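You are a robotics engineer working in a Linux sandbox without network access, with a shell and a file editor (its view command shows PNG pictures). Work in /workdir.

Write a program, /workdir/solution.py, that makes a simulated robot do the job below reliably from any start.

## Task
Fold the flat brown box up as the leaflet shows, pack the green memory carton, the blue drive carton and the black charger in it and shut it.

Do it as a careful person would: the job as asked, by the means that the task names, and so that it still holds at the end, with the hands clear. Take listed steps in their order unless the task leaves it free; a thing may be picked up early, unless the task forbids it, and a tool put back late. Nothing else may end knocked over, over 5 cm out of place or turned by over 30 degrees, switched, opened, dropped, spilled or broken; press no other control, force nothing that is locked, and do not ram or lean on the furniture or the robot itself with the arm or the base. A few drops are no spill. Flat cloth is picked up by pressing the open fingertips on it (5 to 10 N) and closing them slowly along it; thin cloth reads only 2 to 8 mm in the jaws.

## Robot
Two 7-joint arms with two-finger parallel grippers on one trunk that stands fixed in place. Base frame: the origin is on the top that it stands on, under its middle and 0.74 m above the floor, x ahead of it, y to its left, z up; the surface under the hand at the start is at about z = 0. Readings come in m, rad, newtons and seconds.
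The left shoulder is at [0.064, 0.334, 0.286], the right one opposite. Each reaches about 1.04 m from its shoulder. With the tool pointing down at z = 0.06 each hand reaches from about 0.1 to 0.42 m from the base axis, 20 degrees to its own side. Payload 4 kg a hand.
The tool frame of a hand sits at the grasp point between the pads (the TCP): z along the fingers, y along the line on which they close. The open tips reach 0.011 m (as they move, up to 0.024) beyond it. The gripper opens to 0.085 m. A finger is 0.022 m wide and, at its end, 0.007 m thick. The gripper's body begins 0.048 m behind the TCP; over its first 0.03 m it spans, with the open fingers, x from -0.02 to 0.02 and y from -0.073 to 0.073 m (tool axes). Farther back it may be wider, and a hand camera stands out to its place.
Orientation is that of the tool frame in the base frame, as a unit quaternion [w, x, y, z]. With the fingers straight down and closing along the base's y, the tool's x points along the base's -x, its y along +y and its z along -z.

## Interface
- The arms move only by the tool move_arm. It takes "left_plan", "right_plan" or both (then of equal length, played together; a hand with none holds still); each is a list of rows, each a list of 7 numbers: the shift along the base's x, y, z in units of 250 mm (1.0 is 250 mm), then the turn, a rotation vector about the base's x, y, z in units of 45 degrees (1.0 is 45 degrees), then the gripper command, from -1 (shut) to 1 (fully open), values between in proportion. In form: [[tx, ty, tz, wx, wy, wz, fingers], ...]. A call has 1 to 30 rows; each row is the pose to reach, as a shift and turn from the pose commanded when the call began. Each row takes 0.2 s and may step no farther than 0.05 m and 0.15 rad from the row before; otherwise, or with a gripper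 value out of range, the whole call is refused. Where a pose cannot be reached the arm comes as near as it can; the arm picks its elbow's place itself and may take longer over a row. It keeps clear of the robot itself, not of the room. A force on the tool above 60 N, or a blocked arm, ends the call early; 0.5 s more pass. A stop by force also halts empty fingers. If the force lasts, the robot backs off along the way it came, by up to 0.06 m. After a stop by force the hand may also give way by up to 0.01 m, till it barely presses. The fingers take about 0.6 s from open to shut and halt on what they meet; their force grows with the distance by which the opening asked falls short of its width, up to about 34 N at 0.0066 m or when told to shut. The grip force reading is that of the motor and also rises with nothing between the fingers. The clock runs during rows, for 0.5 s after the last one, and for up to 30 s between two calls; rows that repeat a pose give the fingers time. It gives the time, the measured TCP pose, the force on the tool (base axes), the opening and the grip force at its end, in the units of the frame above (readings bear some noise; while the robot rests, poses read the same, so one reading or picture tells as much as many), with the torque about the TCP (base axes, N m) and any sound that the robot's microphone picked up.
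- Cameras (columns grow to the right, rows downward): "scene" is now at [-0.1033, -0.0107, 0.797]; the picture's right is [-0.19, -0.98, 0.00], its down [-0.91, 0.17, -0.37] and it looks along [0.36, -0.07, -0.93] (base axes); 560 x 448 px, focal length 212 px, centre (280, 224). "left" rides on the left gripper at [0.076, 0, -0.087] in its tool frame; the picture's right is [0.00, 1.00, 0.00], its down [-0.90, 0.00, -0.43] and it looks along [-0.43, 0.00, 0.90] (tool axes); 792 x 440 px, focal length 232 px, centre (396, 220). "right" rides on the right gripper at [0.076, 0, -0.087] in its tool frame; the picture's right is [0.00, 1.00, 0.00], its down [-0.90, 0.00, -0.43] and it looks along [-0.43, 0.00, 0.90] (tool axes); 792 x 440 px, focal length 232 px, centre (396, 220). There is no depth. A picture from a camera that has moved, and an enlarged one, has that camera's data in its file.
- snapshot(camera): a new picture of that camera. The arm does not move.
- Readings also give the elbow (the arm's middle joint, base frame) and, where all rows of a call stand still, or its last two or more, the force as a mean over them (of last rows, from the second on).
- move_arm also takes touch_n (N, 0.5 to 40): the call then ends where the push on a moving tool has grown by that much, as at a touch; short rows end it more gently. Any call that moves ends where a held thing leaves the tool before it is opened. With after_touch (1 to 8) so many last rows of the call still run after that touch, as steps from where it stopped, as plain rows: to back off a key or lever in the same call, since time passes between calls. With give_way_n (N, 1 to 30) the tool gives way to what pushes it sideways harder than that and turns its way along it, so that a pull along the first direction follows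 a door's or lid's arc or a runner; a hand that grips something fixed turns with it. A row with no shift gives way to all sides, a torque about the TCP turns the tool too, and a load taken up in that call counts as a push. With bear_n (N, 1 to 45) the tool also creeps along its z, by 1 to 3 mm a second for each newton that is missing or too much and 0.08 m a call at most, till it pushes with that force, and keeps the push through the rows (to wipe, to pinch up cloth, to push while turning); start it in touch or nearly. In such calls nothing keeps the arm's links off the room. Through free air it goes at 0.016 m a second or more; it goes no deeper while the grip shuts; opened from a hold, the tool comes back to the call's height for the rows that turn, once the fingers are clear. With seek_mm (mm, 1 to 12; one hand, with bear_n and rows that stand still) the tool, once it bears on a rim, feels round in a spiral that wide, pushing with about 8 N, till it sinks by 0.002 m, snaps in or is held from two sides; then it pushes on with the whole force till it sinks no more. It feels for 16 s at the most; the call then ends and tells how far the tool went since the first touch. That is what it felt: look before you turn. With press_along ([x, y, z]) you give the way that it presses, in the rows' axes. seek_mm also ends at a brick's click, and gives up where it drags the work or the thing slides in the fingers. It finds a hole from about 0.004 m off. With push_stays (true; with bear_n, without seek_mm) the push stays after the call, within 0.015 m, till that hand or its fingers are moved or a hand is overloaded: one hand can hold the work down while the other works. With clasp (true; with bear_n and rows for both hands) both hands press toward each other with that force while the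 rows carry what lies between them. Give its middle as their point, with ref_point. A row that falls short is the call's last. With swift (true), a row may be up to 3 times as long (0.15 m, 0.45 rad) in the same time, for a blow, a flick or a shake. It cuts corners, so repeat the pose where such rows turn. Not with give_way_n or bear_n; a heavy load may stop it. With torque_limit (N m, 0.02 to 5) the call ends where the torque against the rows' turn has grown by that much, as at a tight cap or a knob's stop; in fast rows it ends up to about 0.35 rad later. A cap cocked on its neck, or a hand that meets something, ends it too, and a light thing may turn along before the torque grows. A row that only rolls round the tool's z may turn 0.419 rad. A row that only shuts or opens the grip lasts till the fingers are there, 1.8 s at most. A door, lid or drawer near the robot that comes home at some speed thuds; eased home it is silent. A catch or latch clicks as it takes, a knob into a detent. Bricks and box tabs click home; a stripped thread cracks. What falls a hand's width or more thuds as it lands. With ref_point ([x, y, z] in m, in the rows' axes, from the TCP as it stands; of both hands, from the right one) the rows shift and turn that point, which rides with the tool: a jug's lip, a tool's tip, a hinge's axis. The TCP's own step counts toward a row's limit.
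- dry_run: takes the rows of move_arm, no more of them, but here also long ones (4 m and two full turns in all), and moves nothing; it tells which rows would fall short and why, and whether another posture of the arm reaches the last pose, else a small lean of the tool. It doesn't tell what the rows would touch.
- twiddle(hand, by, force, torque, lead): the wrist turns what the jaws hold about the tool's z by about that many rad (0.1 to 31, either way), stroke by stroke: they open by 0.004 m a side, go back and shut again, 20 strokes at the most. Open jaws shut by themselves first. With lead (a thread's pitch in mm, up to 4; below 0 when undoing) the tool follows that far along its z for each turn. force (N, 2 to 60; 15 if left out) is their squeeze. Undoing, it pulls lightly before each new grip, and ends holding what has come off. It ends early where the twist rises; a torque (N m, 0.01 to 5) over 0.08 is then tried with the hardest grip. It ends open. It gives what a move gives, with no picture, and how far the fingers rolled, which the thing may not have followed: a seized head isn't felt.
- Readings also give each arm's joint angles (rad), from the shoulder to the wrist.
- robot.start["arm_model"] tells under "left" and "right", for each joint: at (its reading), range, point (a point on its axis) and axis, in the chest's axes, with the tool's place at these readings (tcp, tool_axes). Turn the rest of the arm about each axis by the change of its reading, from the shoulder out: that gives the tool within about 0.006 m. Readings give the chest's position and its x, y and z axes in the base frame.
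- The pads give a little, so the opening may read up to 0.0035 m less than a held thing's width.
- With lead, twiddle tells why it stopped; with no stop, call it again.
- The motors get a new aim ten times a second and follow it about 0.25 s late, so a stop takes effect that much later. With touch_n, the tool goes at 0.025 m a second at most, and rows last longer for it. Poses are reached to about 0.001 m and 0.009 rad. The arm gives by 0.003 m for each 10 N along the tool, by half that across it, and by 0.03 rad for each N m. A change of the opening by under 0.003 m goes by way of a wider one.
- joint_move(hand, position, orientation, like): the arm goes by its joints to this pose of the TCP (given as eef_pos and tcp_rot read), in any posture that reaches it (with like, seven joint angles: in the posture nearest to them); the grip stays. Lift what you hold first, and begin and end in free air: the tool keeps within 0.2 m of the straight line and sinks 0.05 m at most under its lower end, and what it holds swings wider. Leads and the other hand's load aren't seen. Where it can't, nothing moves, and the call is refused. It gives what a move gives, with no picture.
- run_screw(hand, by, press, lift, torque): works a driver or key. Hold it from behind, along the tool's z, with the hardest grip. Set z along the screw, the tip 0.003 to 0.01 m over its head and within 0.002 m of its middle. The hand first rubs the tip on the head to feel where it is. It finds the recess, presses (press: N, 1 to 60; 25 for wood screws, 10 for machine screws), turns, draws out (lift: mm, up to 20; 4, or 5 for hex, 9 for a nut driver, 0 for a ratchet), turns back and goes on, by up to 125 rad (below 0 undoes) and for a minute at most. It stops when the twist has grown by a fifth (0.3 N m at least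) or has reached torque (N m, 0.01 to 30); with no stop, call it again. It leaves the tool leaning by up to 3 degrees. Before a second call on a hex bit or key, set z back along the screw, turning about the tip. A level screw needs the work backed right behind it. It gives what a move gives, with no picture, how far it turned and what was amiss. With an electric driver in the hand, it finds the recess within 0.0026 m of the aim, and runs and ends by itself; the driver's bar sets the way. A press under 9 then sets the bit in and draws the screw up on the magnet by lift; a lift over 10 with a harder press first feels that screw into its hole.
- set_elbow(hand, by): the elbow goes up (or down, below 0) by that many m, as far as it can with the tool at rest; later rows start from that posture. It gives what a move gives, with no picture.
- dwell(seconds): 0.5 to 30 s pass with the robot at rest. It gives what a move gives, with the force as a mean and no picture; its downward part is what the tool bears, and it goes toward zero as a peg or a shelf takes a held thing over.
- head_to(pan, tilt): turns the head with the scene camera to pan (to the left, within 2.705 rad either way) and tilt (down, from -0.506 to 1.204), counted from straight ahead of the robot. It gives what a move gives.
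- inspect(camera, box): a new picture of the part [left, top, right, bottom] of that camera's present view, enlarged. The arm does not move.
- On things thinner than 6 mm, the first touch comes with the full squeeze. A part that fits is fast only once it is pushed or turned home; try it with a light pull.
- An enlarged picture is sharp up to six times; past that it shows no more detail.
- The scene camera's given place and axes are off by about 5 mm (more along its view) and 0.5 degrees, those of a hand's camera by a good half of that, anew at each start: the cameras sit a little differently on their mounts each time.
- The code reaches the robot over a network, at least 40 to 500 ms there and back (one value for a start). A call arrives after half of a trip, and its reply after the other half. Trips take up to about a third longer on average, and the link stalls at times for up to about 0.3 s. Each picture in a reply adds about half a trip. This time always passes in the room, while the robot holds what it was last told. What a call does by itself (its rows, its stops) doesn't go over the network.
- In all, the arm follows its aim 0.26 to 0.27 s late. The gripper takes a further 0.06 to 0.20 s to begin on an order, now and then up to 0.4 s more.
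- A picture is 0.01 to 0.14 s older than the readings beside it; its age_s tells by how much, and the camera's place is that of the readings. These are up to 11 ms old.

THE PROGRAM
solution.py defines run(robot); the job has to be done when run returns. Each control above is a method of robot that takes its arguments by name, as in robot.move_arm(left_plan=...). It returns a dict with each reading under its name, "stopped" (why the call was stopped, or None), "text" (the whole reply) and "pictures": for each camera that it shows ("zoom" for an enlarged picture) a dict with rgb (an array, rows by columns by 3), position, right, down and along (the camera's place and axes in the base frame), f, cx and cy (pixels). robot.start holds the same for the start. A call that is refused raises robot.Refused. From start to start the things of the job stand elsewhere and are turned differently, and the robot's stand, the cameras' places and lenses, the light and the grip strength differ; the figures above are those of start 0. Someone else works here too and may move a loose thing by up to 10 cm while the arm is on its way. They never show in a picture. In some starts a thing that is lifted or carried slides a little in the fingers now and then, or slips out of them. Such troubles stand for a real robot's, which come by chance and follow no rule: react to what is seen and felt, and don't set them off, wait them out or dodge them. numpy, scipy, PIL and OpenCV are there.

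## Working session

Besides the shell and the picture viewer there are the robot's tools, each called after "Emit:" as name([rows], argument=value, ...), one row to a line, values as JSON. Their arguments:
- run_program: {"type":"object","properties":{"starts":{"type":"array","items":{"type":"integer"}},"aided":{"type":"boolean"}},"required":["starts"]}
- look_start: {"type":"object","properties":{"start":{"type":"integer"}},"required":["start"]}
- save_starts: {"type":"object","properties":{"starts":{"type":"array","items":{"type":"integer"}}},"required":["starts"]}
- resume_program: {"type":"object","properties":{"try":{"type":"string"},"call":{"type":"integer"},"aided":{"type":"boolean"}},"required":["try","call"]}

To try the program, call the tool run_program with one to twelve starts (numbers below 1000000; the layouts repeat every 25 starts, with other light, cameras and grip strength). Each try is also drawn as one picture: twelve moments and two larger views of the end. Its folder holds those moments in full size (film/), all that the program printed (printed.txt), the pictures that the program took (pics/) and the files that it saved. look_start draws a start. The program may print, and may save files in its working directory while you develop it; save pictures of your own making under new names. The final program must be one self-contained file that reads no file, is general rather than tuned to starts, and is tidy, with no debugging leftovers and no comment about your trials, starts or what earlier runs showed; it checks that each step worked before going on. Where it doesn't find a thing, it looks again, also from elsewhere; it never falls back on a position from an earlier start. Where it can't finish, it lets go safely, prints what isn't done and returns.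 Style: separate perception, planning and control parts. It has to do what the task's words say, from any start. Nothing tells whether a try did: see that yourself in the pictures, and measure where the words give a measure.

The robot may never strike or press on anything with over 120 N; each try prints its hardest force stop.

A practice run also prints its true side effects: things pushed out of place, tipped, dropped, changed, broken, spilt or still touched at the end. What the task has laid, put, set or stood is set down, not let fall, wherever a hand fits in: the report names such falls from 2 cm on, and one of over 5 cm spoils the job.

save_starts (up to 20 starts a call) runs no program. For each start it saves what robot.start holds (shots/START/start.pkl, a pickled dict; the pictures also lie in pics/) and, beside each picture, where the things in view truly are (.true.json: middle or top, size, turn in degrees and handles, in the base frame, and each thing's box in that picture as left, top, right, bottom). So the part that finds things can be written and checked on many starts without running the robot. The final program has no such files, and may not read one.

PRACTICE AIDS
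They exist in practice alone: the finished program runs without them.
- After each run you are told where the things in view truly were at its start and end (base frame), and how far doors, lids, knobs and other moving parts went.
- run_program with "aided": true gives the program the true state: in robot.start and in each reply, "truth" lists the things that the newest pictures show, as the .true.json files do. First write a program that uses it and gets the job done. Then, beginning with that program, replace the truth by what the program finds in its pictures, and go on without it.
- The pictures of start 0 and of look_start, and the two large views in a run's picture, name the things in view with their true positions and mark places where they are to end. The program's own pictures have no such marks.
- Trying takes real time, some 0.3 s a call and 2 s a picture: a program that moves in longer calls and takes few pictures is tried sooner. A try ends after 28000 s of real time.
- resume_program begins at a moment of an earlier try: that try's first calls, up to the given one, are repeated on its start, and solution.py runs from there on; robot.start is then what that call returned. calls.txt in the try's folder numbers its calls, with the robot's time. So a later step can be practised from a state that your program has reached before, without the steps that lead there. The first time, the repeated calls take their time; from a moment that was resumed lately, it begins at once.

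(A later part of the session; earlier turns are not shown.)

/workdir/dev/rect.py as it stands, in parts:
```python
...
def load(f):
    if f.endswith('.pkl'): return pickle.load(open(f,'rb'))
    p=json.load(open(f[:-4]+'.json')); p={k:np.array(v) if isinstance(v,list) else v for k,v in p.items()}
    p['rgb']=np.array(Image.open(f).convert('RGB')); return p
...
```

```bash
cd /workdir && for f in dev/exp_front4.py dev/exp_roll1.py dev/exp_tuck.py runs/035_start7/solution.py runs/037_start7/solution.py runs/038_start7/solution.py runs/047_start7/solution.py; do echo "=== $f"; cat $f; done; ls runs | tail -50 | tr '\n' ' '
```

```text
=== dev/exp_front4.py
import sys; sys.path.insert(0,'/workdir/dev')
from ops import *
def run(robot):
    b=Rob(robot); b.snap('scene')
    B=where(b); h='right'; X=25
    hold(b,'left',B.P(X,22,3),leanR(0,5,22))
    b.snap('left'); out=B.V(0,-1)
    at=corner_pose(B,out,B.V(1,0),B.P(X,-115.3,0),14)
    pre=preload(b,h,at,46.2,out,8); L=46.2-pre
    for a0,a1 in((3,20),(20,40),(40,52)):
        b.play({h:[at(L*cd(a),L*sd(a)-0.5) for a in np.linspace(a0,a1,6)]}); brief(b,*FRONT); print(b.F(h))
    b.r=robot.dwell(seconds=2)
    b.via(h,[at(58,32),at(58,70)],step=0.01); brief(b,*FRONT)
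    J=jaw_pose(B,X,14); r=24.5; lam=38
    def arc(F,lam,g,back=0,dy=0): return J(-66.4-48.8*cd(F)-(r+back)*sd(lam)+dy,1.5+48.8*sd(F)+(r+back)*cd(lam),lam,g)
    g=0.042
    p=arc(0,lam,g,0,-36)
    b.travel(right=[(p[0]+Z*0.06,p[1],p[2])]); b.sync(h); b.via(h,[p],step=0.015); brief(b,*FRONT); print(b.F(h))
    b.via(h,[arc(0,lam,g)],step=0.008); brief(b,*FRONT); print(b.F(h))
    b.via(h,[arc(0,lam,0)]); brief(b,*FRONT); b.show(h)
    for a0,a1 in((0,30),(30,60),(60,85),(85,97)):
        b.play({h:[arc(a,lam*(1-a/85),0) for a in np.linspace(a0,a1,6)]}); brief(b,*FRONT,'right front ear','right side','left side'); print(b.F(h))
    b.snap('left','a'); b.r=robot.dwell(seconds=6)
    b.play({h:[arc(a,min(90-a,25),0) for a in np.linspace(95,55,8)]}); print(b.F(h))
    b.via(h,[arc(55,25,0.03)]); b.via(h,[arc(55,25,0.03,50)]); tell(b); b.snap('left','b')
=== dev/exp_roll1.py
import sys; sys.path.insert(0,'/workdir/dev')
from ops import *
ALL=FRONT+('right front ear','right side','left front ear','left side')
def run(robot):
    b=Rob(robot); unhold(b,'left',0.05); b.snap('scene')
    B=where(b); h='right'; X=0
    hold(b,'left',B.P(35,28,3),leanR(90,8,28),up=0.05)
    b.snap('left')
    J=jaw_pose(B,X,17); lam=22
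    def C(y,z): return J(y-6.5*cd(lam),z-6.5*sd(lam),lam,0)
    def over(a,r=29): return C(-61+r*sd(a)-1.5*cd(a),47+r*cd(a)+1.5*sd(a))
    b.travel(right=[C(-150,110)]); b.via(h,[C(-145,66)]); b.sync(h); b.via(h,[C(-90,72)],step=0.01)
    print('clear',clearance(over(100),(*b.cmd['left'],-1)))
    for a in ((-60,76),(-45,73),(-40,66),(-42,58),(-45,52),(-47,46),(-50,41)):
        b.via(h,[C(*a)],step=0.006); print(a,end=' '); brief(b,*ALL); print(b.F(h))
    b.r=robot.dwell(seconds=4)
    b.via(h,[C(-52,62),C(-75,85),C(-110,100),C(-140,100)],step=0.012); brief(b,*ALL); print()
    O=roll_pose(B,X,17); g=0.04
    def wall(F,r=36): return -66.4-r*cd(F)-1.5*sd(F),1.5+r*sd(F)-1.5*cd(F)
    p=O(-140,29,48,g); print('clear',clearance(O(-68,36,0,g),(*b.cmd['left'],-1)),margin(h,[p,O(-68,36,45,g),O(-68,12,0,g)],None,True))
    b.travel(right=[(p[0]+Z*0.04,p[1],p[2])]); b.via(h,[p]); b.sync(h)
    for w in ((-110,29,48,g),(*wall(55),48,g),(*wall(75),48,g),(*wall(91),48,g),(-67,36,30,g),(-67,36,15,g),(-67,36,5,g),(-67,27,5,g),(-67,27,5,0.032,g),(-67,27,5,0.032),(-67,17,3,0.024,0.032),(-67,17,3,0.024),(-67,11,0,0.012,0.024),(-67,11,0,0.012,0)):
        b.via(h,[O(*w)],step=0.006,turn=0.07); print(np.round(w,3)[:4],end=' '); brief(b,*ALL); print(b.F(h),b.r['right_finger_gap'],sounds(b))
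    b.r=robot.dwell(seconds=2); brief(b,*ALL)
    b.via(h,[O(-67,11,0,0.012,0.03)]); lift(b,h); tell(b); b.snap('right','b')
=== dev/exp_tuck.py
import sys; sys.path.insert(0,'/workdir/dev')
from ops import *
N=('back wall','lid','lid flap','right lid wing','left lid wing')
def run(robot):
    b=Rob(robot); b.g['left']=b.g['right']=-1; b.snap('scene'); B=where(b); b.loose=True
    h='left'; at=corner_pose(B,B.V(0,1),B.V(1,0),B.P(-5,66.4,0),8,1,0)
    def p2(a,r=62): return at(r*cd(a)+1.5*sd(a),r*sd(a)+46.8-1.5*cd(a),15)
    def st(t): print(t,end=' '); brief(b,*N); t=b.truth()['flat brown box']; print(mean(b,'left'),b.F('right'),t['centre'],t['yaw'],b.r.get('heard',''))
    rt=corner_pose(B,B.V(0,-1),B.V(1,0),B.P(5,0,0),12,1,12)
    b.travel(right=[rt(115,90),rt(105,54)]); print('clear',clearance(rt(54,52),p2(168)),clearance(rt(54,52),p2(180)))
    for a0,a1 in((140,155),(155,165)):
        b.play({h:[p2(a) for a in np.linspace(a0,a1,6)]}); st(a1)
    b.snap('scene')
    for d,a in((80,165),(74,165),(68,164),(62,163),(57,163),(53,163),(53,166),(53,170),(53,174)):
        b.play({'right':b.line('right',[rt(d,54)],0.003),'left':[p2(a)]}); st((d,a))
    b.via('right',[rt(80,58),rt(120,100)],step=0.01); st('away')
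    for a in (178,182,186):
        b.via(h,[p2(a)],step=0.003); st(a)
    b.r=robot.dwell(seconds=8); b.go(h,b.cmd[h][0]+Z*0.02,step=0.004); st('up'); lift(b,h,0.1); st('off');b.r=robot.dwell(seconds=20); st('later')
=== runs/035_start7/solution.py
import sys; sys.path.insert(0,'/workdir/dev')
from ops import *
ALL=FRONT+('right front ear','right side')
def run(robot):
    b=Rob(robot); b.snap('right','p0'); b.g['left']=-1
    B=where(b); h='right'; X=0
    O=roll_pose(B,X,17); g=0.04
    for k,w in enumerate(((-67,8,0,0.04),(-67,8,0,0.03),(-67,13,0,0.03),(-67,13,0,0.022),(-67,16,0,0.022),(-67,16,0,0.014),(-67,18,0,0.014,0),(-67,20,0,0.01,0),(-67,22,0,0.01,0),(-67,24,0,0.01,0))):
        b.via(h,[O(*w)],step=0.006,turn=0.07); print(np.round(w,3)[:4],end=' '); brief(b,*ALL); print(b.F(h),b.r['right_finger_gap'],b.r['right_finger_force'],B.inv(b.pose(h)[0]),sounds(b))
        if k in(1,5,9): b.snap('right','p%d'%k)
    b.r=robot.dwell(seconds=2); brief(b,*ALL)
    b.via(h,[O(-67,24,0,0.012,0.03)]); lift(b,h); tell(b)
=== runs/037_start7/solution.py
import sys; sys.path.insert(0,'/workdir/dev')
from ops import *
ALL=FRONT+('right front ear','right side')
def run(robot):
    b=Rob(robot); b.snap('right','p0'); b.g['left']=-1
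    B=where(b); h='right'; X=0
    O=roll_pose(B,X,17); g=0.04
    def say(): 
        brief(b,*ALL); print(b.F(h),b.r['right_finger_gap'],b.r['right_finger_force'],B.inv(b.pose(h)[0]),[k for k in b.r if k not in robot.start],[l for l in b.r['text'].split('\n') if not l.startswith(('left','right','chest','head','time'))][:3])
    J=jaw_pose(B,X,17)
    b.via(h,[J(-63,70,0,0)]); 
    for z in (54,50,47,44,41,38):
        b.via(h,[J(-63,z,0,0)],step=0.003); print(z,end=' '); say()
    print(b.r['text'])
    lift(b,h); tell(b); b.r=robot.dwell(seconds=20); tell(b)
=== runs/038_start7/solution.py
import sys; sys.path.insert(0,'/workdir/dev')
from ops import *
def run(robot):
    b=Rob(robot); b.g['left']=b.g['right']=-1
    unhold(b,'right',0.05); unhold(b,'left',0.12); b.snap('scene'); B=where(b); h='right'
    b.travel(left=[([0.3,0.2,0.2],FWD,-1)])
    f=front_pinch(B); b.via(h,[f(75,0.04),f(22,0.04)]); b.via(h,[f(22,0)])
    G=Pose(0.25,-0.12,0); f=front_pinch(G); b.via(h,[f(22,0)],step=0.02); b.via(h,[f(22,0.04)]); b.via(h,[f(90,0.04)]); tell(b)
    B=where(b)
    path=[tray_pose(B,1,t,0) for t in np.linspace(0,94,15)]
    print(margin(h,path,None,True))
    P,R=holder('left',[B.P(-30,190,3),B.P(-45,200,3)],body(path)); hold(b,'left',P,R,25); print(B.inv(P),split(R))
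    p=tray_pose(B,1,0,0.04,45); b.travel(right=[(p[0]+Z*0.05,p[1],p[2]),p]); b.via(h,[tray_pose(B,1,0,0.04)]); b.via(h,[path[0]]); b.show(h)
    for k in (0,5,10):
        b.play({h:path[k:k+5]}); brief(b,'back wall','lid','right back ear','right side'); print(b.F(h),b.truth()['flat brown box']['tilt'])
    b.r=robot.dwell(seconds=8); b.snap('scene')
    b.play({h:[tray_pose(B,1,t,0) for t in np.linspace(90,52,7)]}); print(b.F(h))
    b.via(h,[tray_pose(B,1,52,0.04)]); b.via(h,[tray_pose(B,1,52,0.04,60)]); tell(b)
    unhold(b,'left'); b.r=robot.dwell(seconds=3); tell(b)
=== runs/047_start7/solution.py
import sys; sys.path.insert(0,'/workdir/dev')
from ops import *
N=('back wall','lid','lid flap','right lid wing','left lid wing')
def run(robot):
    b=Rob(robot); b.g['left']=b.g['right']=-1; b.snap('scene'); B=lid_frame(b)
    out=B.V(0,1); at=corner_pose(B,out,B.V(1,0),B.P(0,234.7,0),12,1,0); b.travel(left=[at(44,150)])
    table_fold(b,'left',at,36.3,out,125,'lid flap',r=28,pre=16); unhold(b,'right',0.14)
    h='right'
    b.travel(left=[([0.33,0.25,0.25],FWD,-1)])
    b.travel(right=[tray_pose(B,1,43,0.04,90)]); b.via(h,[tray_pose(B,1,43,0.04)]); b.via(h,[tray_pose(B,1,43,0)])
    b.play({h:[tray_pose(B,1,t,0) for t in np.linspace(40,0,8)]})
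    b.via(h,[tray_pose(B,1,0,0.04)]); p=tray_pose(B,1,0,0.04,30); b.via(h,[p,(p[0]+Z*0.07,)]); b.snap('scene'); tell(b)
    B=where(b)
    hold(b,h,B.P(10,-68,48.3),leanR(0,17,-25),15,up=0.06)
    h='left'; at=corner_pose(B,B.V(0,1),B.V(1,0),B.P(-5,66.4,0),8,1,0)
    def p1(a,r=155): return at(r*cd(a)+1.5*sd(a),r*sd(a)+1.5)
    def p2(a,r=105): return at(r*cd(a)+1.5*sd(a)-1,r*sd(a)+46.8-1.5*cd(a),np.interp(a,[90,150],[0,15]))
    p=at(150,105,0); b.travel(left=[(p[0]+Z*0.08,p[1],-1),p])
    for f,a0,a1 in((p1,45,90),(p2,95,140)):
        b.play({h:[f(a) for a in np.linspace(a0,a1,10)]}); print(a1,end=' '); brief(b,*N); print(mean(b,h),b.r.get('heard',''))
    b.snap('scene'); tell(b)
    unhold(b,'right',0.01); b.go('right',b.cmd['right'][0]+B.V(0,-0.05)); tell(b)
    for r in (95,80,65):
        b.via(h,[p2(140,r)],step=0.005); print(r,end=' '); brief(b,*N); print(mean(b,h))
    b.snap('scene'); tell(b)
002_start1 004_start0 005_start0 006_start19 007_start3 008_start3 009_start3 010_start7 011_start7 012_start7 013_start7 014_start7 015_start7 016_start7 017_start7 018_start7 019_start11 020_start19 021_start21 022_start7 023_start7 024_start7 025_start7 026_start7 027_start7 028_start7 029_start7 030_start7 031_start7 032_start7 033_start7 034_start7 035_start7 036_start7 037_start7 038_start7 039_start7 040_start7 041_start7 042_start7 043_start7 044_start7 045_start7 046_start7 047_start7 048_start7 
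```

```bash
cd /workdir && for f in runs/023_start7/solution.py runs/024_start7/solution.py runs/025_start7/solution.py runs/033_start7/solution.py runs/034_start7/solution.py dev/mont.py dev/rect.py; do echo "=== $f"; cat $f; done; ls shots/7 shots/7/pics; python3 -c "
import json
t=json.load(open('shots/7/pics/000_scene.true.json'))
for x in (t if isinstance(t,list) else t.get('things',t)): print(x)
"
```

```text
=== runs/023_start7/solution.py
import sys; sys.path.insert(0,'/workdir/dev')
from ops import *
def run(robot):
    b=Rob(robot); B=where(b)
    b.travel(left=[([0.33,0.2,0.25],FWD,-1)],right=[([0.33,-0.2,0.25],FWD,-1)]); b.snap('scene')
    for s,h,wait in ((1,'left',(10,)),(-1,'right',(10,20,30))):
        run_side(b,where(b),s,h,wait); b.travel(**{h:[([0.33,s*0.2,0.2],FWD)]}); b.snap('scene'); tell(b)
    for s,h,wait in ((1,'left',3),(-1,'right',10)):
        run_ears(b,where(b),s,h,wait); b.travel(**{h:[([0.33,s*0.2,0.2],FWD)]}); tell(b)
    b.snap('left'); b.snap('scene')
=== runs/024_start7/solution.py
import sys; sys.path.insert(0,'/workdir/dev')
from ops import *
def run(robot):
    b=Rob(robot); A=where(b); G=Pose(0.235,-0.04,0)
    b.travel(right=[([0.33,-0.25,0.25],FWD,-1)])
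    carry(b,A,G,'left',1,22); b.travel(left=[([0.33,0.2,0.2],FWD,-1)]); b.snap('scene'); tell(b)
    B=where(b); h='right'; X=25
    R=tilted(upright(B.V(0,-1)),B.V(1,0),14)
    hold(b,'left',B.P(X,30,3),leanR(0,10,15))
    arc=edge_lift(b,B,h,R,X,-1,66.4,95.1,7,np.linspace(2,30,12),86)
    for a0,a1 in((30,60),(60,85),(85,100)):
        b.play({h:[(arc(a,84),R,-1) for a in np.linspace(a0,a1,6)]}); print(b.angles(),b.F(h))
    b.play({h:[(arc(a,84),R,-1) for a in np.linspace(100,50,6)]}); lift(b,h); tell(b); b.snap('right','a')
=== runs/025_start7/solution.py
import sys; sys.path.insert(0,'/workdir/dev')
from ops import *
def run(robot):
    b=Rob(robot); b.snap('scene'); tell(b)
    park(b,'right'); A=where(b); carry(b,A,Pose(0.24,0,90),'left',1,22); b.snap('scene'); tell(b)
    for s,h in ((1,'left'),(-1,'right')):
        for f in (-1,1): run_ear(b,where(b),s,f,h,5); 
        tell(b)
    park(b,'right'); carry(b,where(b),Pose(0.235,-0.04,0),'left',1,16); park(b,'left'); b.snap('scene'); tell(b)
=== runs/033_start7/solution.py
import sys; sys.path.insert(0,'/workdir/dev')
from ops import *
ALL=FRONT+('right front ear','right side','left front ear','left side')
def run(robot):
    b=Rob(robot); unhold(b,'left',0.05); b.snap('scene')
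    B=where(b); h='right'; X=0
    hold(b,'left',B.P(35,28,3),leanR(90,8,28),up=0.05)
    b.snap('left')
    J=jaw_pose(B,X,17); lam=22
    def C(y,z): return J(y-6.5*cd(lam),z-6.5*sd(lam),lam,0)
    def over(a,r=29): return C(-61+r*sd(a)-1.5*cd(a),47+r*cd(a)+1.5*sd(a))
    b.travel(right=[C(-150,110)]); b.via(h,[C(-145,66)]); b.sync(h); b.via(h,[C(-90,72)],step=0.01)
    print('clear',clearance(over(100),(*b.cmd['left'],-1)))
    for a in ((-60,76),(-45,73),(-40,66),(-42,58),(-45,52),(-47,46),(-50,41)):
        b.via(h,[C(*a)],step=0.006); print(a,end=' '); brief(b,*ALL); print(b.F(h))
    b.r=robot.dwell(seconds=4)
    b.via(h,[C(-52,62),C(-75,85),C(-110,100),C(-140,100)],step=0.012); brief(b,*ALL); print()
    O=roll_pose(B,X,17); g=0.04
    def wall(F,r=36): return -66.4-r*cd(F)-1.5*sd(F),1.5+r*sd(F)-1.5*cd(F)
    p=O(-140,29,48,g); print('clear',clearance(O(-68,36,0,g),(*b.cmd['left'],-1)),margin(h,[p,O(-68,36,45,g),O(-68,12,0,g)],None,True))
    b.travel(right=[(p[0]+Z*0.04,p[1],p[2])]); b.via(h,[p]); b.sync(h)
    for w in ((-110,29,48,g),(*wall(55),48,g),(*wall(75),48,g),(*wall(91),48,g),(-67,36,30,g),(-67,36,15,g),(-67,36,5,g),(-67,27,5,g),(-67,27,5,0.032,g),(-67,27,5,0.032),(-67,17,3,0.024,0.032),(-67,17,3,0.024),(-67,11,0,0.012,0.024),(-67,11,0,0.012,0)):
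        b.via(h,[O(*w)],step=0.006,turn=0.07); print(np.round(w,3)[:4],end=' '); brief(b,*ALL); print(b.F(h),b.r['right_finger_gap'],sounds(b))
    b.r=robot.dwell(seconds=2); brief(b,*ALL)
    b.via(h,[O(-67,11,0,0.012,0.03)]); lift(b,h); tell(b); b.snap('right','b')
=== runs/034_start7/solution.py
import sys; sys.path.insert(0,'/workdir/dev')
from ops import *
ALL=FRONT+('right front ear','right side','left front ear','left side')
def run(robot):
    b=Rob(robot); b.snap('scene'); b.g['left']=-1
    B=where(b); h='right'; X=0
    O=roll_pose(B,X,17); g=0.04
    def wall(F,r=36): return -66.4-r*cd(F)-1.5*sd(F),1.5+r*sd(F)-1.5*cd(F)
    p=O(-140,29,48,g)
    b.travel(right=[(p[0]+Z*0.04,p[1],p[2])]); b.via(h,[p]); b.sync(h)
    for w in ((-110,29,48,g),(*wall(55),48,g),(*wall(75),48,g),(*wall(91),48,g),(-67,36,30,g),(-67,36,15,g),(-67,36,5,g),(-67,27,5,g),(-67,20,3,g),(-67,14,0,g),(-67,8,0,g),(-67,8,0,0.03),(-67,8,0,0.02),(-67,8,0,0.012),(-67,8,0,0.01,0)):
        b.via(h,[O(*w)],step=0.006,turn=0.07); print(np.round(w,3)[:4],end=' '); brief(b,*ALL); print(b.F(h),b.r['right_finger_gap'],B.inv(b.pose(h)[0]),sounds(b))
    b.snap('left','a')
    b.r=robot.dwell(seconds=2); brief(b,*ALL)
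    b.via(h,[O(-67,11,0,0.012,0.03)]); lift(b,h); tell(b); b.snap('right','b')
=== dev/mont.py
import sys
from PIL import Image
fs=sys.argv[3:]; nc=int(sys.argv[1]); sc=float(sys.argv[2])
ims=[Image.open(f).convert('RGB') for f in fs]
w=max(i.width for i in ims); h=max(i.height for i in ims)
W=Image.new('RGB',(w*nc,h*((len(ims)+nc-1)//nc)))
for i,im in enumerate(ims): W.paste(im,(w*(i%nc),h*(i//nc)))
W.resize((int(W.width*sc),int(W.height*sc)),Image.LANCZOS).save('/tmp/v.png')
=== dev/rect.py
import numpy as np, cv2, json, pickle, sys
from PIL import Image
def load(f):
    if f.endswith('.pkl'): return pickle.load(open(f,'rb'))
    p=json.load(open(f[:-4]+'.json')); p={k:np.array(v) if isinstance(v,list) else v for k,v in p.items()}
    p['rgb']=np.array(Image.open(f).convert('RGB')); return p
def proj(p,P):
    d=P-p['position']; z=d@p['along']
    return np.stack([p['cx']+p['f']*(d@p['right'])/z,p['cy']+p['f']*(d@p['down'])/z],-1),z
def rect(p,c,yaw,xr,yr,res,z=0.003):
    X,Y=np.meshgrid(np.arange(xr[0],xr[1],res),np.arange(yr[1],yr[0],-res))
    a=np.radians(yaw); P=np.stack([c[0]+X*np.cos(a)-Y*np.sin(a),c[1]+X*np.sin(a)+Y*np.cos(a),0*X+z],-1)
    uv,d=proj(p,P); uv[d<0.01]=-10
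    return cv2.remap(p['rgb'],(uv[...,0]-.5).astype('f4'),(uv[...,1]-.5).astype('f4'),cv2.INTER_CUBIC)
def grid(im,xr,yr,res,st=0.02):
    im=im.copy()
    for x in np.arange(np.ceil(xr[0]/st)*st,xr[1],st):
        u=int(round((x-xr[0])/res)); cv2.putText(im,'%d'%round(x*1000),(u-12,12),0,0.35,(255,255,0),1)
        for y in np.arange(np.ceil(yr[0]/st)*st,yr[1],st):
            v=int(round((yr[1]-y)/res)); cv2.circle(im,(u,v),1,(255,0,0),-1); cv2.putText(im,'%d'%round(y*1000),(0,v+4),0,0.35,(255,255,0),1)
    return im
shots/7:
pics
start.pkl

shots/7/pics:
000_left.json
000_left.png
000_left.true.json
000_right.json
000_right.png
000_right.true.json
000_scene.json
000_scene.png
000_scene.true.json
{'name': 'flat brown box', 'centre': [0.209, 0.06, 0.002], 'size': [0.203, 0.133, 0.003], 'yaw': 96.0, 'tilt': 0, 'foot_top_z': [0.0, 0.003], 'box': [248, 203, 308, 241]}
{'name': 'green memory carton', 'centre': [0.183, -0.207, 0.009], 'size': [0.04, 0.084, 0.018], 'yaw': -156.0, 'tilt': 0, 'foot_top_z': [0.0, 0.018], 'box': [342, 230, 371, 248]}
{'name': 'flat brown box inside', 'top': [0.207, 0.06, 0.003], 'size': [0.176, 0.096], 'yaw': 96.0}
{'name': 'blue drive carton', 'centre': [0.061, -0.209, 0.009], 'size': [0.036, 0.092, 0.018], 'yaw': -80.0, 'tilt': 0, 'foot_top_z': [0.0, 0.018], 'box': [347, 261, 364, 291]}
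{'name': 'black charger', 'centre': [0.19, 0.451, 0.012], 'size': [0.042, 0.09, 0.024], 'yaw': -146.0, 'tilt': 0, 'foot_top_z': [0.0, 0.024], 'box': [165, 199, 183, 213]}
{'name': 'flat brown box left front ear', 'centre': [0.313, -0.053, 0.002], 'handles': [[0.334, -0.042, 0.002]], 'moves': 'turns', 'axis': [0.1, -0.99, 0.0], 'pivot': [0.285, -0.057, 0.002], 'now': -0.0, 'shut_open': [90.0, 0.0], 'box': [309, 192, 320, 207]}
{'name': 'flat brown box inner wall', 'centre': [0.349, 0.075, 0.002], 'handles': [[0.363, 0.077, 0.002]], 'moves': 'turns', 'axis': [0.1, -0.99, 0.0], 'pivot': [0.327, 0.073, 0.002], 'now': -0.0, 'shut_open': [90.0, 0.0], 'box': [254, 180, 307, 193]}
{'name': 'flat brown box wall top', 'centre': [0.324, 0.072, 0.002], 'moves': 'turns', 'axis': [0.1, -0.99, 0.0], 'pivot': [0.32, 0.072, 0.002], 'now': -0.0, 'shut_open': [90.0, 0.0], 'box': [253, 190, 307, 194]}
{'name': 'flat brown box left side', 'centre': [0.222, -0.063, 0.002], 'moves': 'turns', 'axis': [-0.99, -0.1, 0.0], 'pivot': [0.22, -0.041, 0.002], 'now': 0.0, 'shut_open': [90.0, 0.0], 'box': [308, 206, 321, 241]}
{'name': 'flat brown box front wall', 'centre': [0.298, 0.07, 0.002], 'moves': 'turns', 'axis': [0.1, -0.99, 0.0], 'pivot': [0.275, 0.067, 0.002], 'now': -0.0, 'shut_open': [90.0, 0.0], 'box': [251, 192, 309, 206]}
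{'name': 'flat brown box right front ear', 'centre': [0.287, 0.193, 0.002], 'handles': [[0.31, 0.191, 0.002]], 'moves': 'turns', 'axis': [0.1, -0.99, 0.0], 'pivot': [0.259, 0.191, 0.002], 'now': -0.0, 'shut_open': [90.0, 0.0], 'box': [240, 189, 252, 204]}
```

```bash
cd /workdir && python3 dev/mont.py 5 0.72 $(for s in $(seq 0 24); do echo shots/$s/pics/000_scene.png; done) && python3 -c "
from PIL import Image; print(Image.open('/tmp/v.png').size)"; cat dev/maps.py; ls runs/022_start7 runs/020_start19; cat runs/020_start19/solution.py
```

```text
(2016, 1612)
import sys,json,glob,numpy as np,cv2
sys.path.insert(0,'dev'); from rect import *
ims=[]
for s in range(25):
    p=load(f'shots/{s}/pics/000_scene.png')
    res=0.004
    # view: up = +x, left = +y
    im=rect(p,(0,0),-90,(-0.62,0.62),(-0.2,0.62),res,0.0).copy()
    def px(x,y): return (int((0.62-y)/res),int((0.62-x)/res))
    T={}
    for f in glob.glob(f'shots/{s}/pics/*.true.json'):
        for t in json.load(open(f))['things']: T[t['name']]=t
    for n,t in T.items():
        if 'size' in t and 'centre' in t:
            c=np.array(t['centre'][:2]); a=np.radians(t['yaw']); u=np.array([np.cos(a),np.sin(a)]); v=np.array([-u[1],u[0]])
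            q=[px(*(c+u*i*t['size'][0]/2+v*j*t['size'][1]/2)) for i,j in((1,1),(1,-1),(-1,-1),(-1,1))]
            cv2.polylines(im,[np.array(q)],True,(255,255,0),1)
    for x in (0,0.1,0.2,0.3,0.4):
        for y in np.arange(-0.4,0.41,0.1): cv2.circle(im,px(x,y),1,(255,0,0),-1)
    for y in (-0.33,0.33): cv2.circle(im,px(0.06,y),int(0.046/res),(255,0,255),1)
    cv2.circle(im,px(0,0),int(0.05/res),(255,0,255),1)
    cv2.putText(im,str(s),(3,16),0,0.6,(255,0,0),2)
    ims.append(im)
W=np.vstack([np.hstack(ims[i*5:i*5+5]) for i in range(5)])
Image.fromarray(W).save('/tmp/v.png'); print(W.shape)
runs/020_start19:
calls.txt
film
film.png
pics
printed.txt
solution.py

runs/022_start7:
calls.txt
film
film.png
pics
printed.txt
solution.py
import sys; sys.path.insert(0,'/workdir/dev')
from ops import *
def run(robot):
    b=Rob(robot)
    b.travel(left=[([0.33,0.2,0.25],FWD,-1)],right=[([0.33,-0.2,0.25],FWD,-1)])
    sg=1
    for depth,n,sp in ((2.5,9,0),(2.5,30,0),(6,9,0),(6,30,0),(2.5,9,1),(6,30,1),(1.5,30,1)):
        A=where(b); B=Pose(0.22,0,90+sg*15); sg=-sg
        stroke(b,A,B,[(124,0),(-124,0)] if sp==0 else [(138,55),(-138,-55)],depth,n); t=b.truth()['flat brown box']; print(depth,n,sp,'from',A.c,A.yaw,'aim',B.yaw,t['centre'],t['yaw'])
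```

View /tmp/v.png

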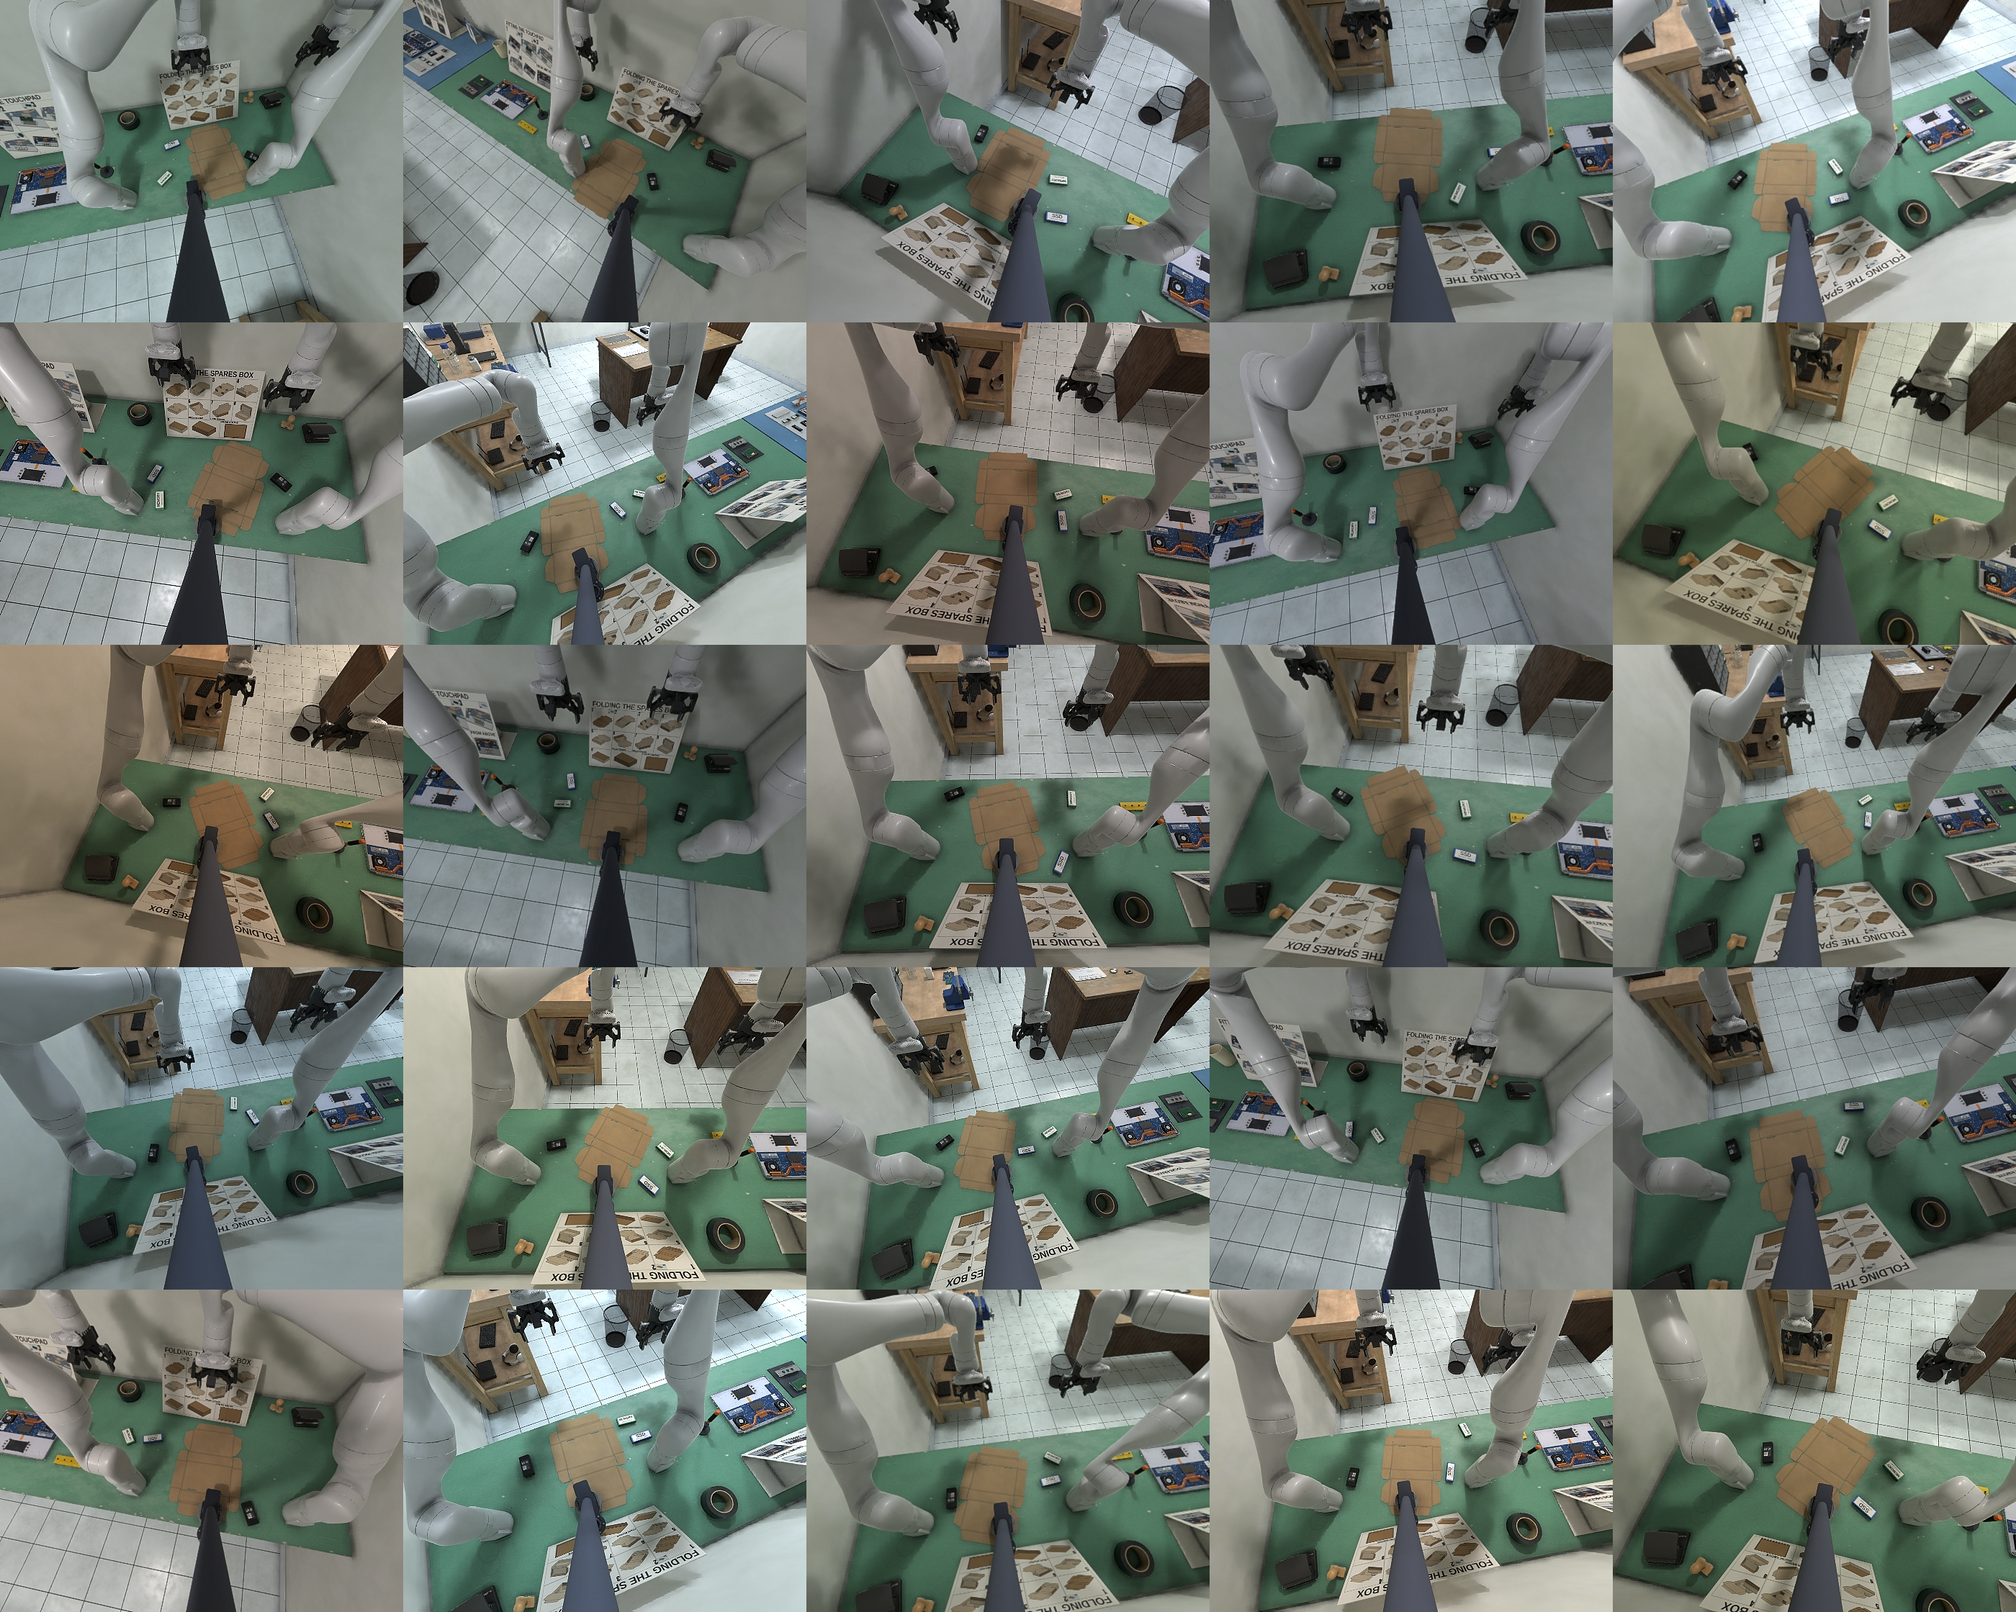

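```bash
cd /workdir && python3 dev/maps.py && python3 - <<'E'
import json,glob
for s in range(25):
    T={}
    for f in glob.glob(f'shots/{s}/pics/*.true.json'):
        for t in json.load(open(f))['things']: T[t['name']]=t
    o=[]
    for n in ('flat brown box','green memory carton','blue drive carton','black charger'):
        t=T.get(n); o.append('   ---            ' if not t else '(%5.2f,%5.2f,%4d)'%(t['centre'][0],t['centre'][1],t['yaw']))
    print(s,*o)
print(sorted(n for n in T if 'flat brown' not in n))
E
```

```text
(1025, 1550, 3)
0 ( 0.15,-0.16, -84) ( 0.14, 0.14,  39) ( 0.32, 0.08,-166) ( 0.17,-0.35, -40)
1 ( 0.09, 0.16, -88)    ---             ( 0.22, 0.39, -35) ( 0.22,-0.04, -50)
2 ( 0.18, 0.15,  93) ( 0.19,-0.07,  22) ( 0.04,-0.13,-160) ( 0.22, 0.36, -81)
3 ( 0.27,-0.03,  80) ( 0.02,-0.20,-125) ( 0.17,-0.41,  -4) ( 0.20, 0.31, 174)
4 ( 0.23,-0.03,  65) ( 0.16,-0.26,  99) ( 0.01,-0.20, -10) ( 0.28, 0.20,  32)
5 ( 0.16,-0.07,-106) ( 0.09, 0.22, -78) ( 0.21, 0.27,  70) ( 0.24,-0.31, 141)
6 ( 0.22,-0.01,  76) ( 0.20,-0.40, 138) ( 0.18,-0.25, -77) ( 0.23, 0.18,  45)
7 ( 0.21, 0.06,  96) ( 0.18,-0.21,-156) ( 0.06,-0.21, -80) ( 0.19, 0.45,-146)
8 ( 0.15,-0.14, -87) ( 0.13, 0.22, -96) ( 0.18, 0.13,  79) ( 0.20,-0.41, 162)
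9 ( 0.22, 0.04,  63) ( 0.20,-0.20,  48) ( 0.08,-0.19, -17) ( 0.23, 0.44, -45)
10 ( 0.19,-0.04, 119) ( 0.32,-0.25,-123) ( 0.18,-0.28, 126) ( 0.18, 0.22,-168)
11 ( 0.13,-0.00, -89) ( 0.20, 0.26,   5) ( 0.32, 0.24, 108) ( 0.23,-0.30,-104)
12 ( 0.21, 0.01, 103) ( 0.28,-0.32, -96) (-0.01,-0.22,-120) ( 0.32, 0.25,  25)
13 ( 0.22, 0.10, 119) ( 0.21,-0.20, -79) ( 0.01,-0.20, 171) ( 0.21, 0.35, 156)
14 ( 0.27,-0.08, 107) ( 0.31,-0.39,-157) ( 0.19,-0.36,-112) ( 0.17, 0.22, -81)
15 ( 0.28,-0.06,  74) ( 0.29,-0.27,  73) ( 0.19,-0.35, 105) ( 0.10, 0.19,-105)
16 ( 0.25,-0.08,  62) ( 0.17,-0.29, -49) ( 0.01,-0.19, -44) ( 0.20, 0.23,  13)
17 ( 0.21, 0.04,  69) ( 0.16,-0.30,-159) ( 0.09,-0.15,  -3) ( 0.23, 0.27,-150)
18 ( 0.16,-0.06, -95) ( 0.16, 0.22, 134) ( 0.17, 0.36, 102) ( 0.17,-0.27, -64)
19 ( 0.15, 0.04,  89) ( 0.10,-0.18,  50) ( 0.26,-0.29, 169) ( 0.19, 0.26, -80)
20 ( 0.14, 0.04, -89) ( 0.28, 0.43, 126) ( 0.28, 0.32,  18) ( 0.03,-0.15, -66)
21 ( 0.23,-0.07,  86) ( 0.29,-0.29, 174) ( 0.19,-0.31, 177) ( 0.24, 0.18, -90)
22 ( 0.21, 0.01,  73) ( 0.27,-0.28, 142) ( 0.16,-0.24,-175) ( 0.14, 0.21,  90)
23 ( 0.21,-0.06,  79) ( 0.32,-0.36, 100) ( 0.11,-0.23,-110) ( 0.15, 0.23,  75)
24 ( 0.23,-0.01,  66) ( 0.21,-0.26, -42) ( 0.04,-0.16, -31) ( 0.18, 0.26, -73)
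['black charger', 'blue drive carton', 'green memory carton']
```

View /tmp/v.png

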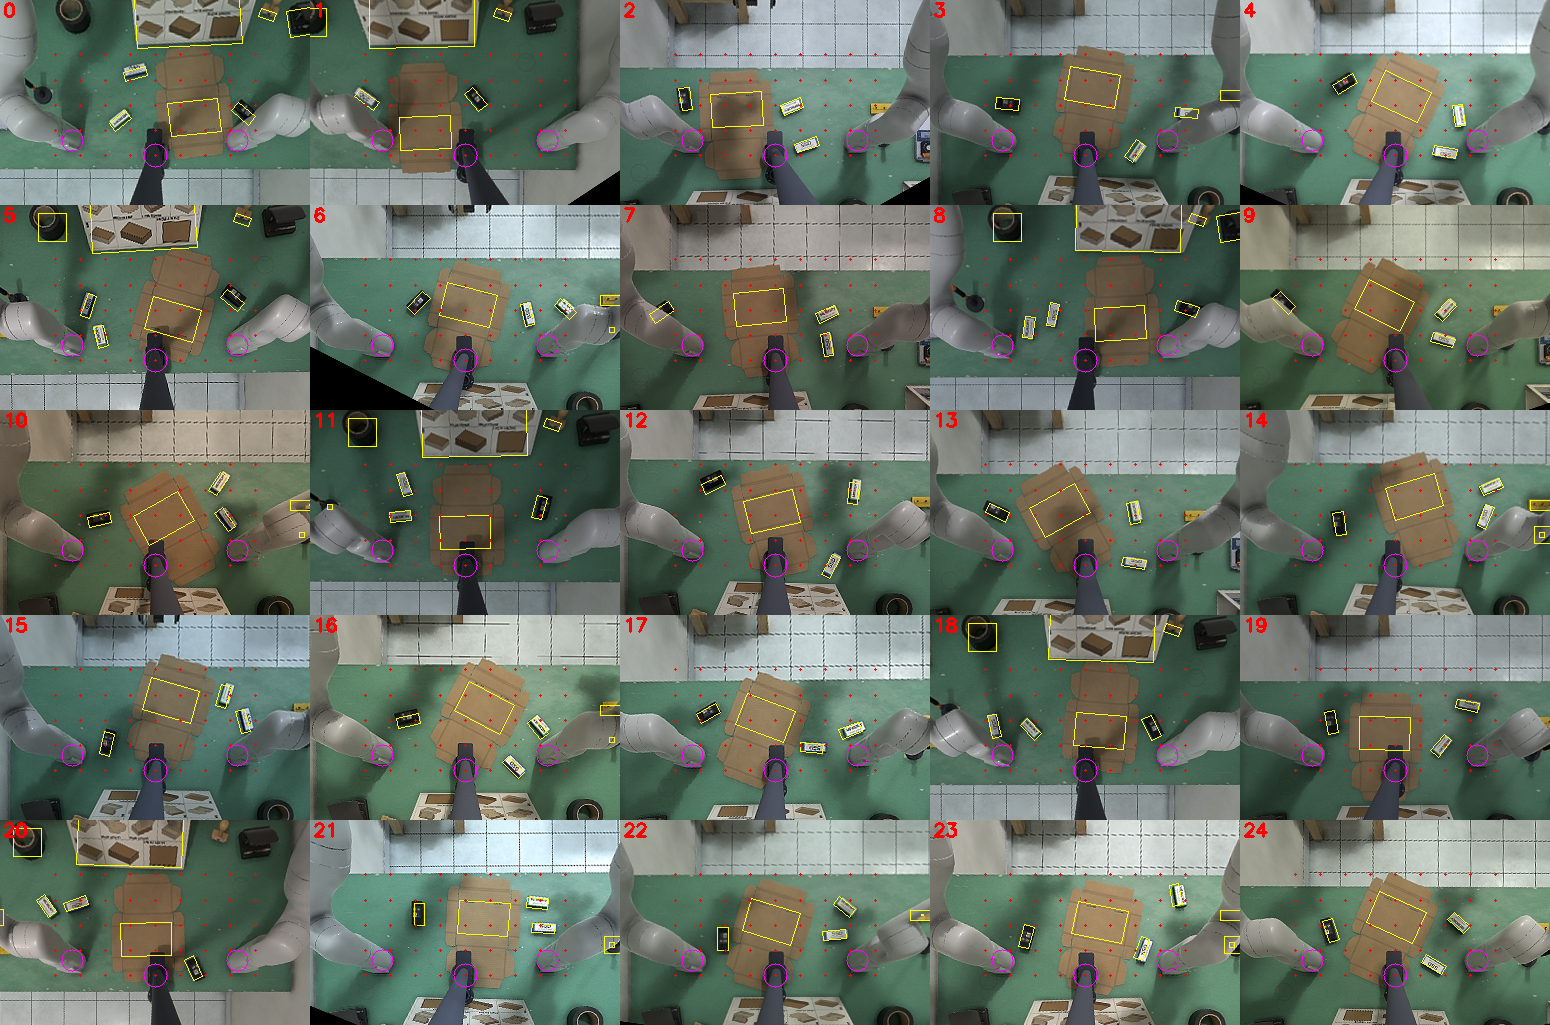

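```bash
cd /workdir && df -h . | tail -1 && du -sh runs && ls runs/025_start7/pics runs/048_start7/pics | head -30 && head -5 runs/048_start7/calls.txt && tail -3 runs/048_start7/calls.txt && python3 - <<'E'
import json,glob,pickle
for s in (0,1,5,8,11,18,20,3,6,14,21):
    T={}
    for f in glob.glob(f'shots/{s}/pics/*.true.json'):
        for t in json.load(open(f))['things']: T[t['name']]=t
    print(s,[(n[:14],t.get('centre',t.get('top')),t.get('size')) for n,t in T.items() if any(k in n for k in('driver','leaf','stand','rack'))])
r=pickle.load(open('shots/7/start.pkl','rb')); print(r.keys()); print({k:(v if k!='rgb' else v.shape) for k,v in r['pictures']['left'].items()})
E
python3 dev/mont.py 2 1 shots/11/pics/000_left.png shots/20/pics/000_left.png shots/12/pics/000_right.png shots/14/pics/000_left.png
```

```text
/dev/vda        252G  1.9G   80G   3% /
449M	runs
runs/025_start7/pics:
050_scene.json
050_scene.png
051_scene.json
051_scene.png
060_scene.json
060_scene.png
122_scene.json
122_scene.png

runs/048_start7/pics:
354_scene.json
354_scene.png
355_scene.json
355_scene.png
361_scene.json
361_scene.png
1 5.8 s move_arm
2 5.9 s snapshot
3 8.3 s move_arm
4 9.3 s move_arm
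5 10.9 s move_arm
334 644.8 s dwell
335 665.4 s dwell
336 666.9 s dwell
0 [('leaflet', [0.533, -0.134, 0.133], [0.42, 0.193, 0.265])]
1 [('leaflet', [0.527, 0.172, 0.133], [0.42, 0.193, 0.265]), ('small screwdri', [0.231, 0.739, 0.076], [0.019, 0.019, 0.136]), ('screwdriver st', [0.23, 0.74, 0.023], [0.068, 0.066, 0.046])]
5 [('leaflet', [0.534, 0.045, 0.133], [0.42, 0.193, 0.265])]
8 [('leaflet', [0.529, -0.175, 0.133], [0.42, 0.193, 0.265])]
11 [('leaflet', [0.531, -0.038, 0.133], [0.42, 0.193, 0.265]), ('small screwdri', [0.231, 0.539, 0.076], [0.019, 0.019, 0.136])]
18 [('leaflet', [0.532, -0.069, 0.133], [0.42, 0.193, 0.265])]
20 [('leaflet', [0.533, 0.099, 0.133], [0.42, 0.193, 0.265]), ('small screwdri', [0.231, 0.639, 0.076], [0.019, 0.019, 0.136]), ('screwdriver st', [0.23, 0.64, 0.023], [0.068, 0.066, 0.046])]
3 [('screw rack', [0.24, -0.605, 0.007], [0.13, 0.04, 0.013])]
6 [('screw rack', [0.24, -0.605, 0.007], [0.13, 0.04, 0.013]), ('small screwdri', [0.119, -0.589, 0.076], [0.019, 0.019, 0.136])]
14 [('screw rack', [0.24, -0.605, 0.007], [0.13, 0.04, 0.013]), ('small screwdri', [0.12, -0.589, 0.076], [0.019, 0.019, 0.136]), ('screwdriver st', [0.12, -0.59, 0.023], [0.068, 0.066, 0.046])]
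21 [('small screwdri', [0.12, -0.589, 0.076], [0.019, 0.019, 0.136]), ('screwdriver st', [0.12, -0.59, 0.023], [0.068, 0.066, 0.046])]
dict_keys(['stopped', 'text', 'time_s', 'left_eef_pos', 'left_tcp_rot', 'left_ft_force', 'left_wrist_torque', 'left_finger_gap', 'left_finger_force', 'left_joint angles', 'left_elbow', 'right_eef_pos', 'right_tcp_rot', 'right_ft_force', 'right_wrist_torque', 'right_finger_gap', 'right_finger_force', 'right_joint angles', 'right_elbow', 'chest position', 'chest axes', 'head pan, tilt', 'pictures', 'arm_model'])
{'position': array([0.4404, 0.3506, 0.4252]), 'right': array([-2.0e-04,  1.0e+00, -1.2e-03]), 'down': array([9.033e-01, 8.000e-04, 4.291e-01]), 'along': array([ 0.4291, -0.0011, -0.9033]), 'f': 231.7, 'cx': 396.0, 'cy': 220.0, 'age_s': 0.051, 'rgb': (440, 792, 3)}
```

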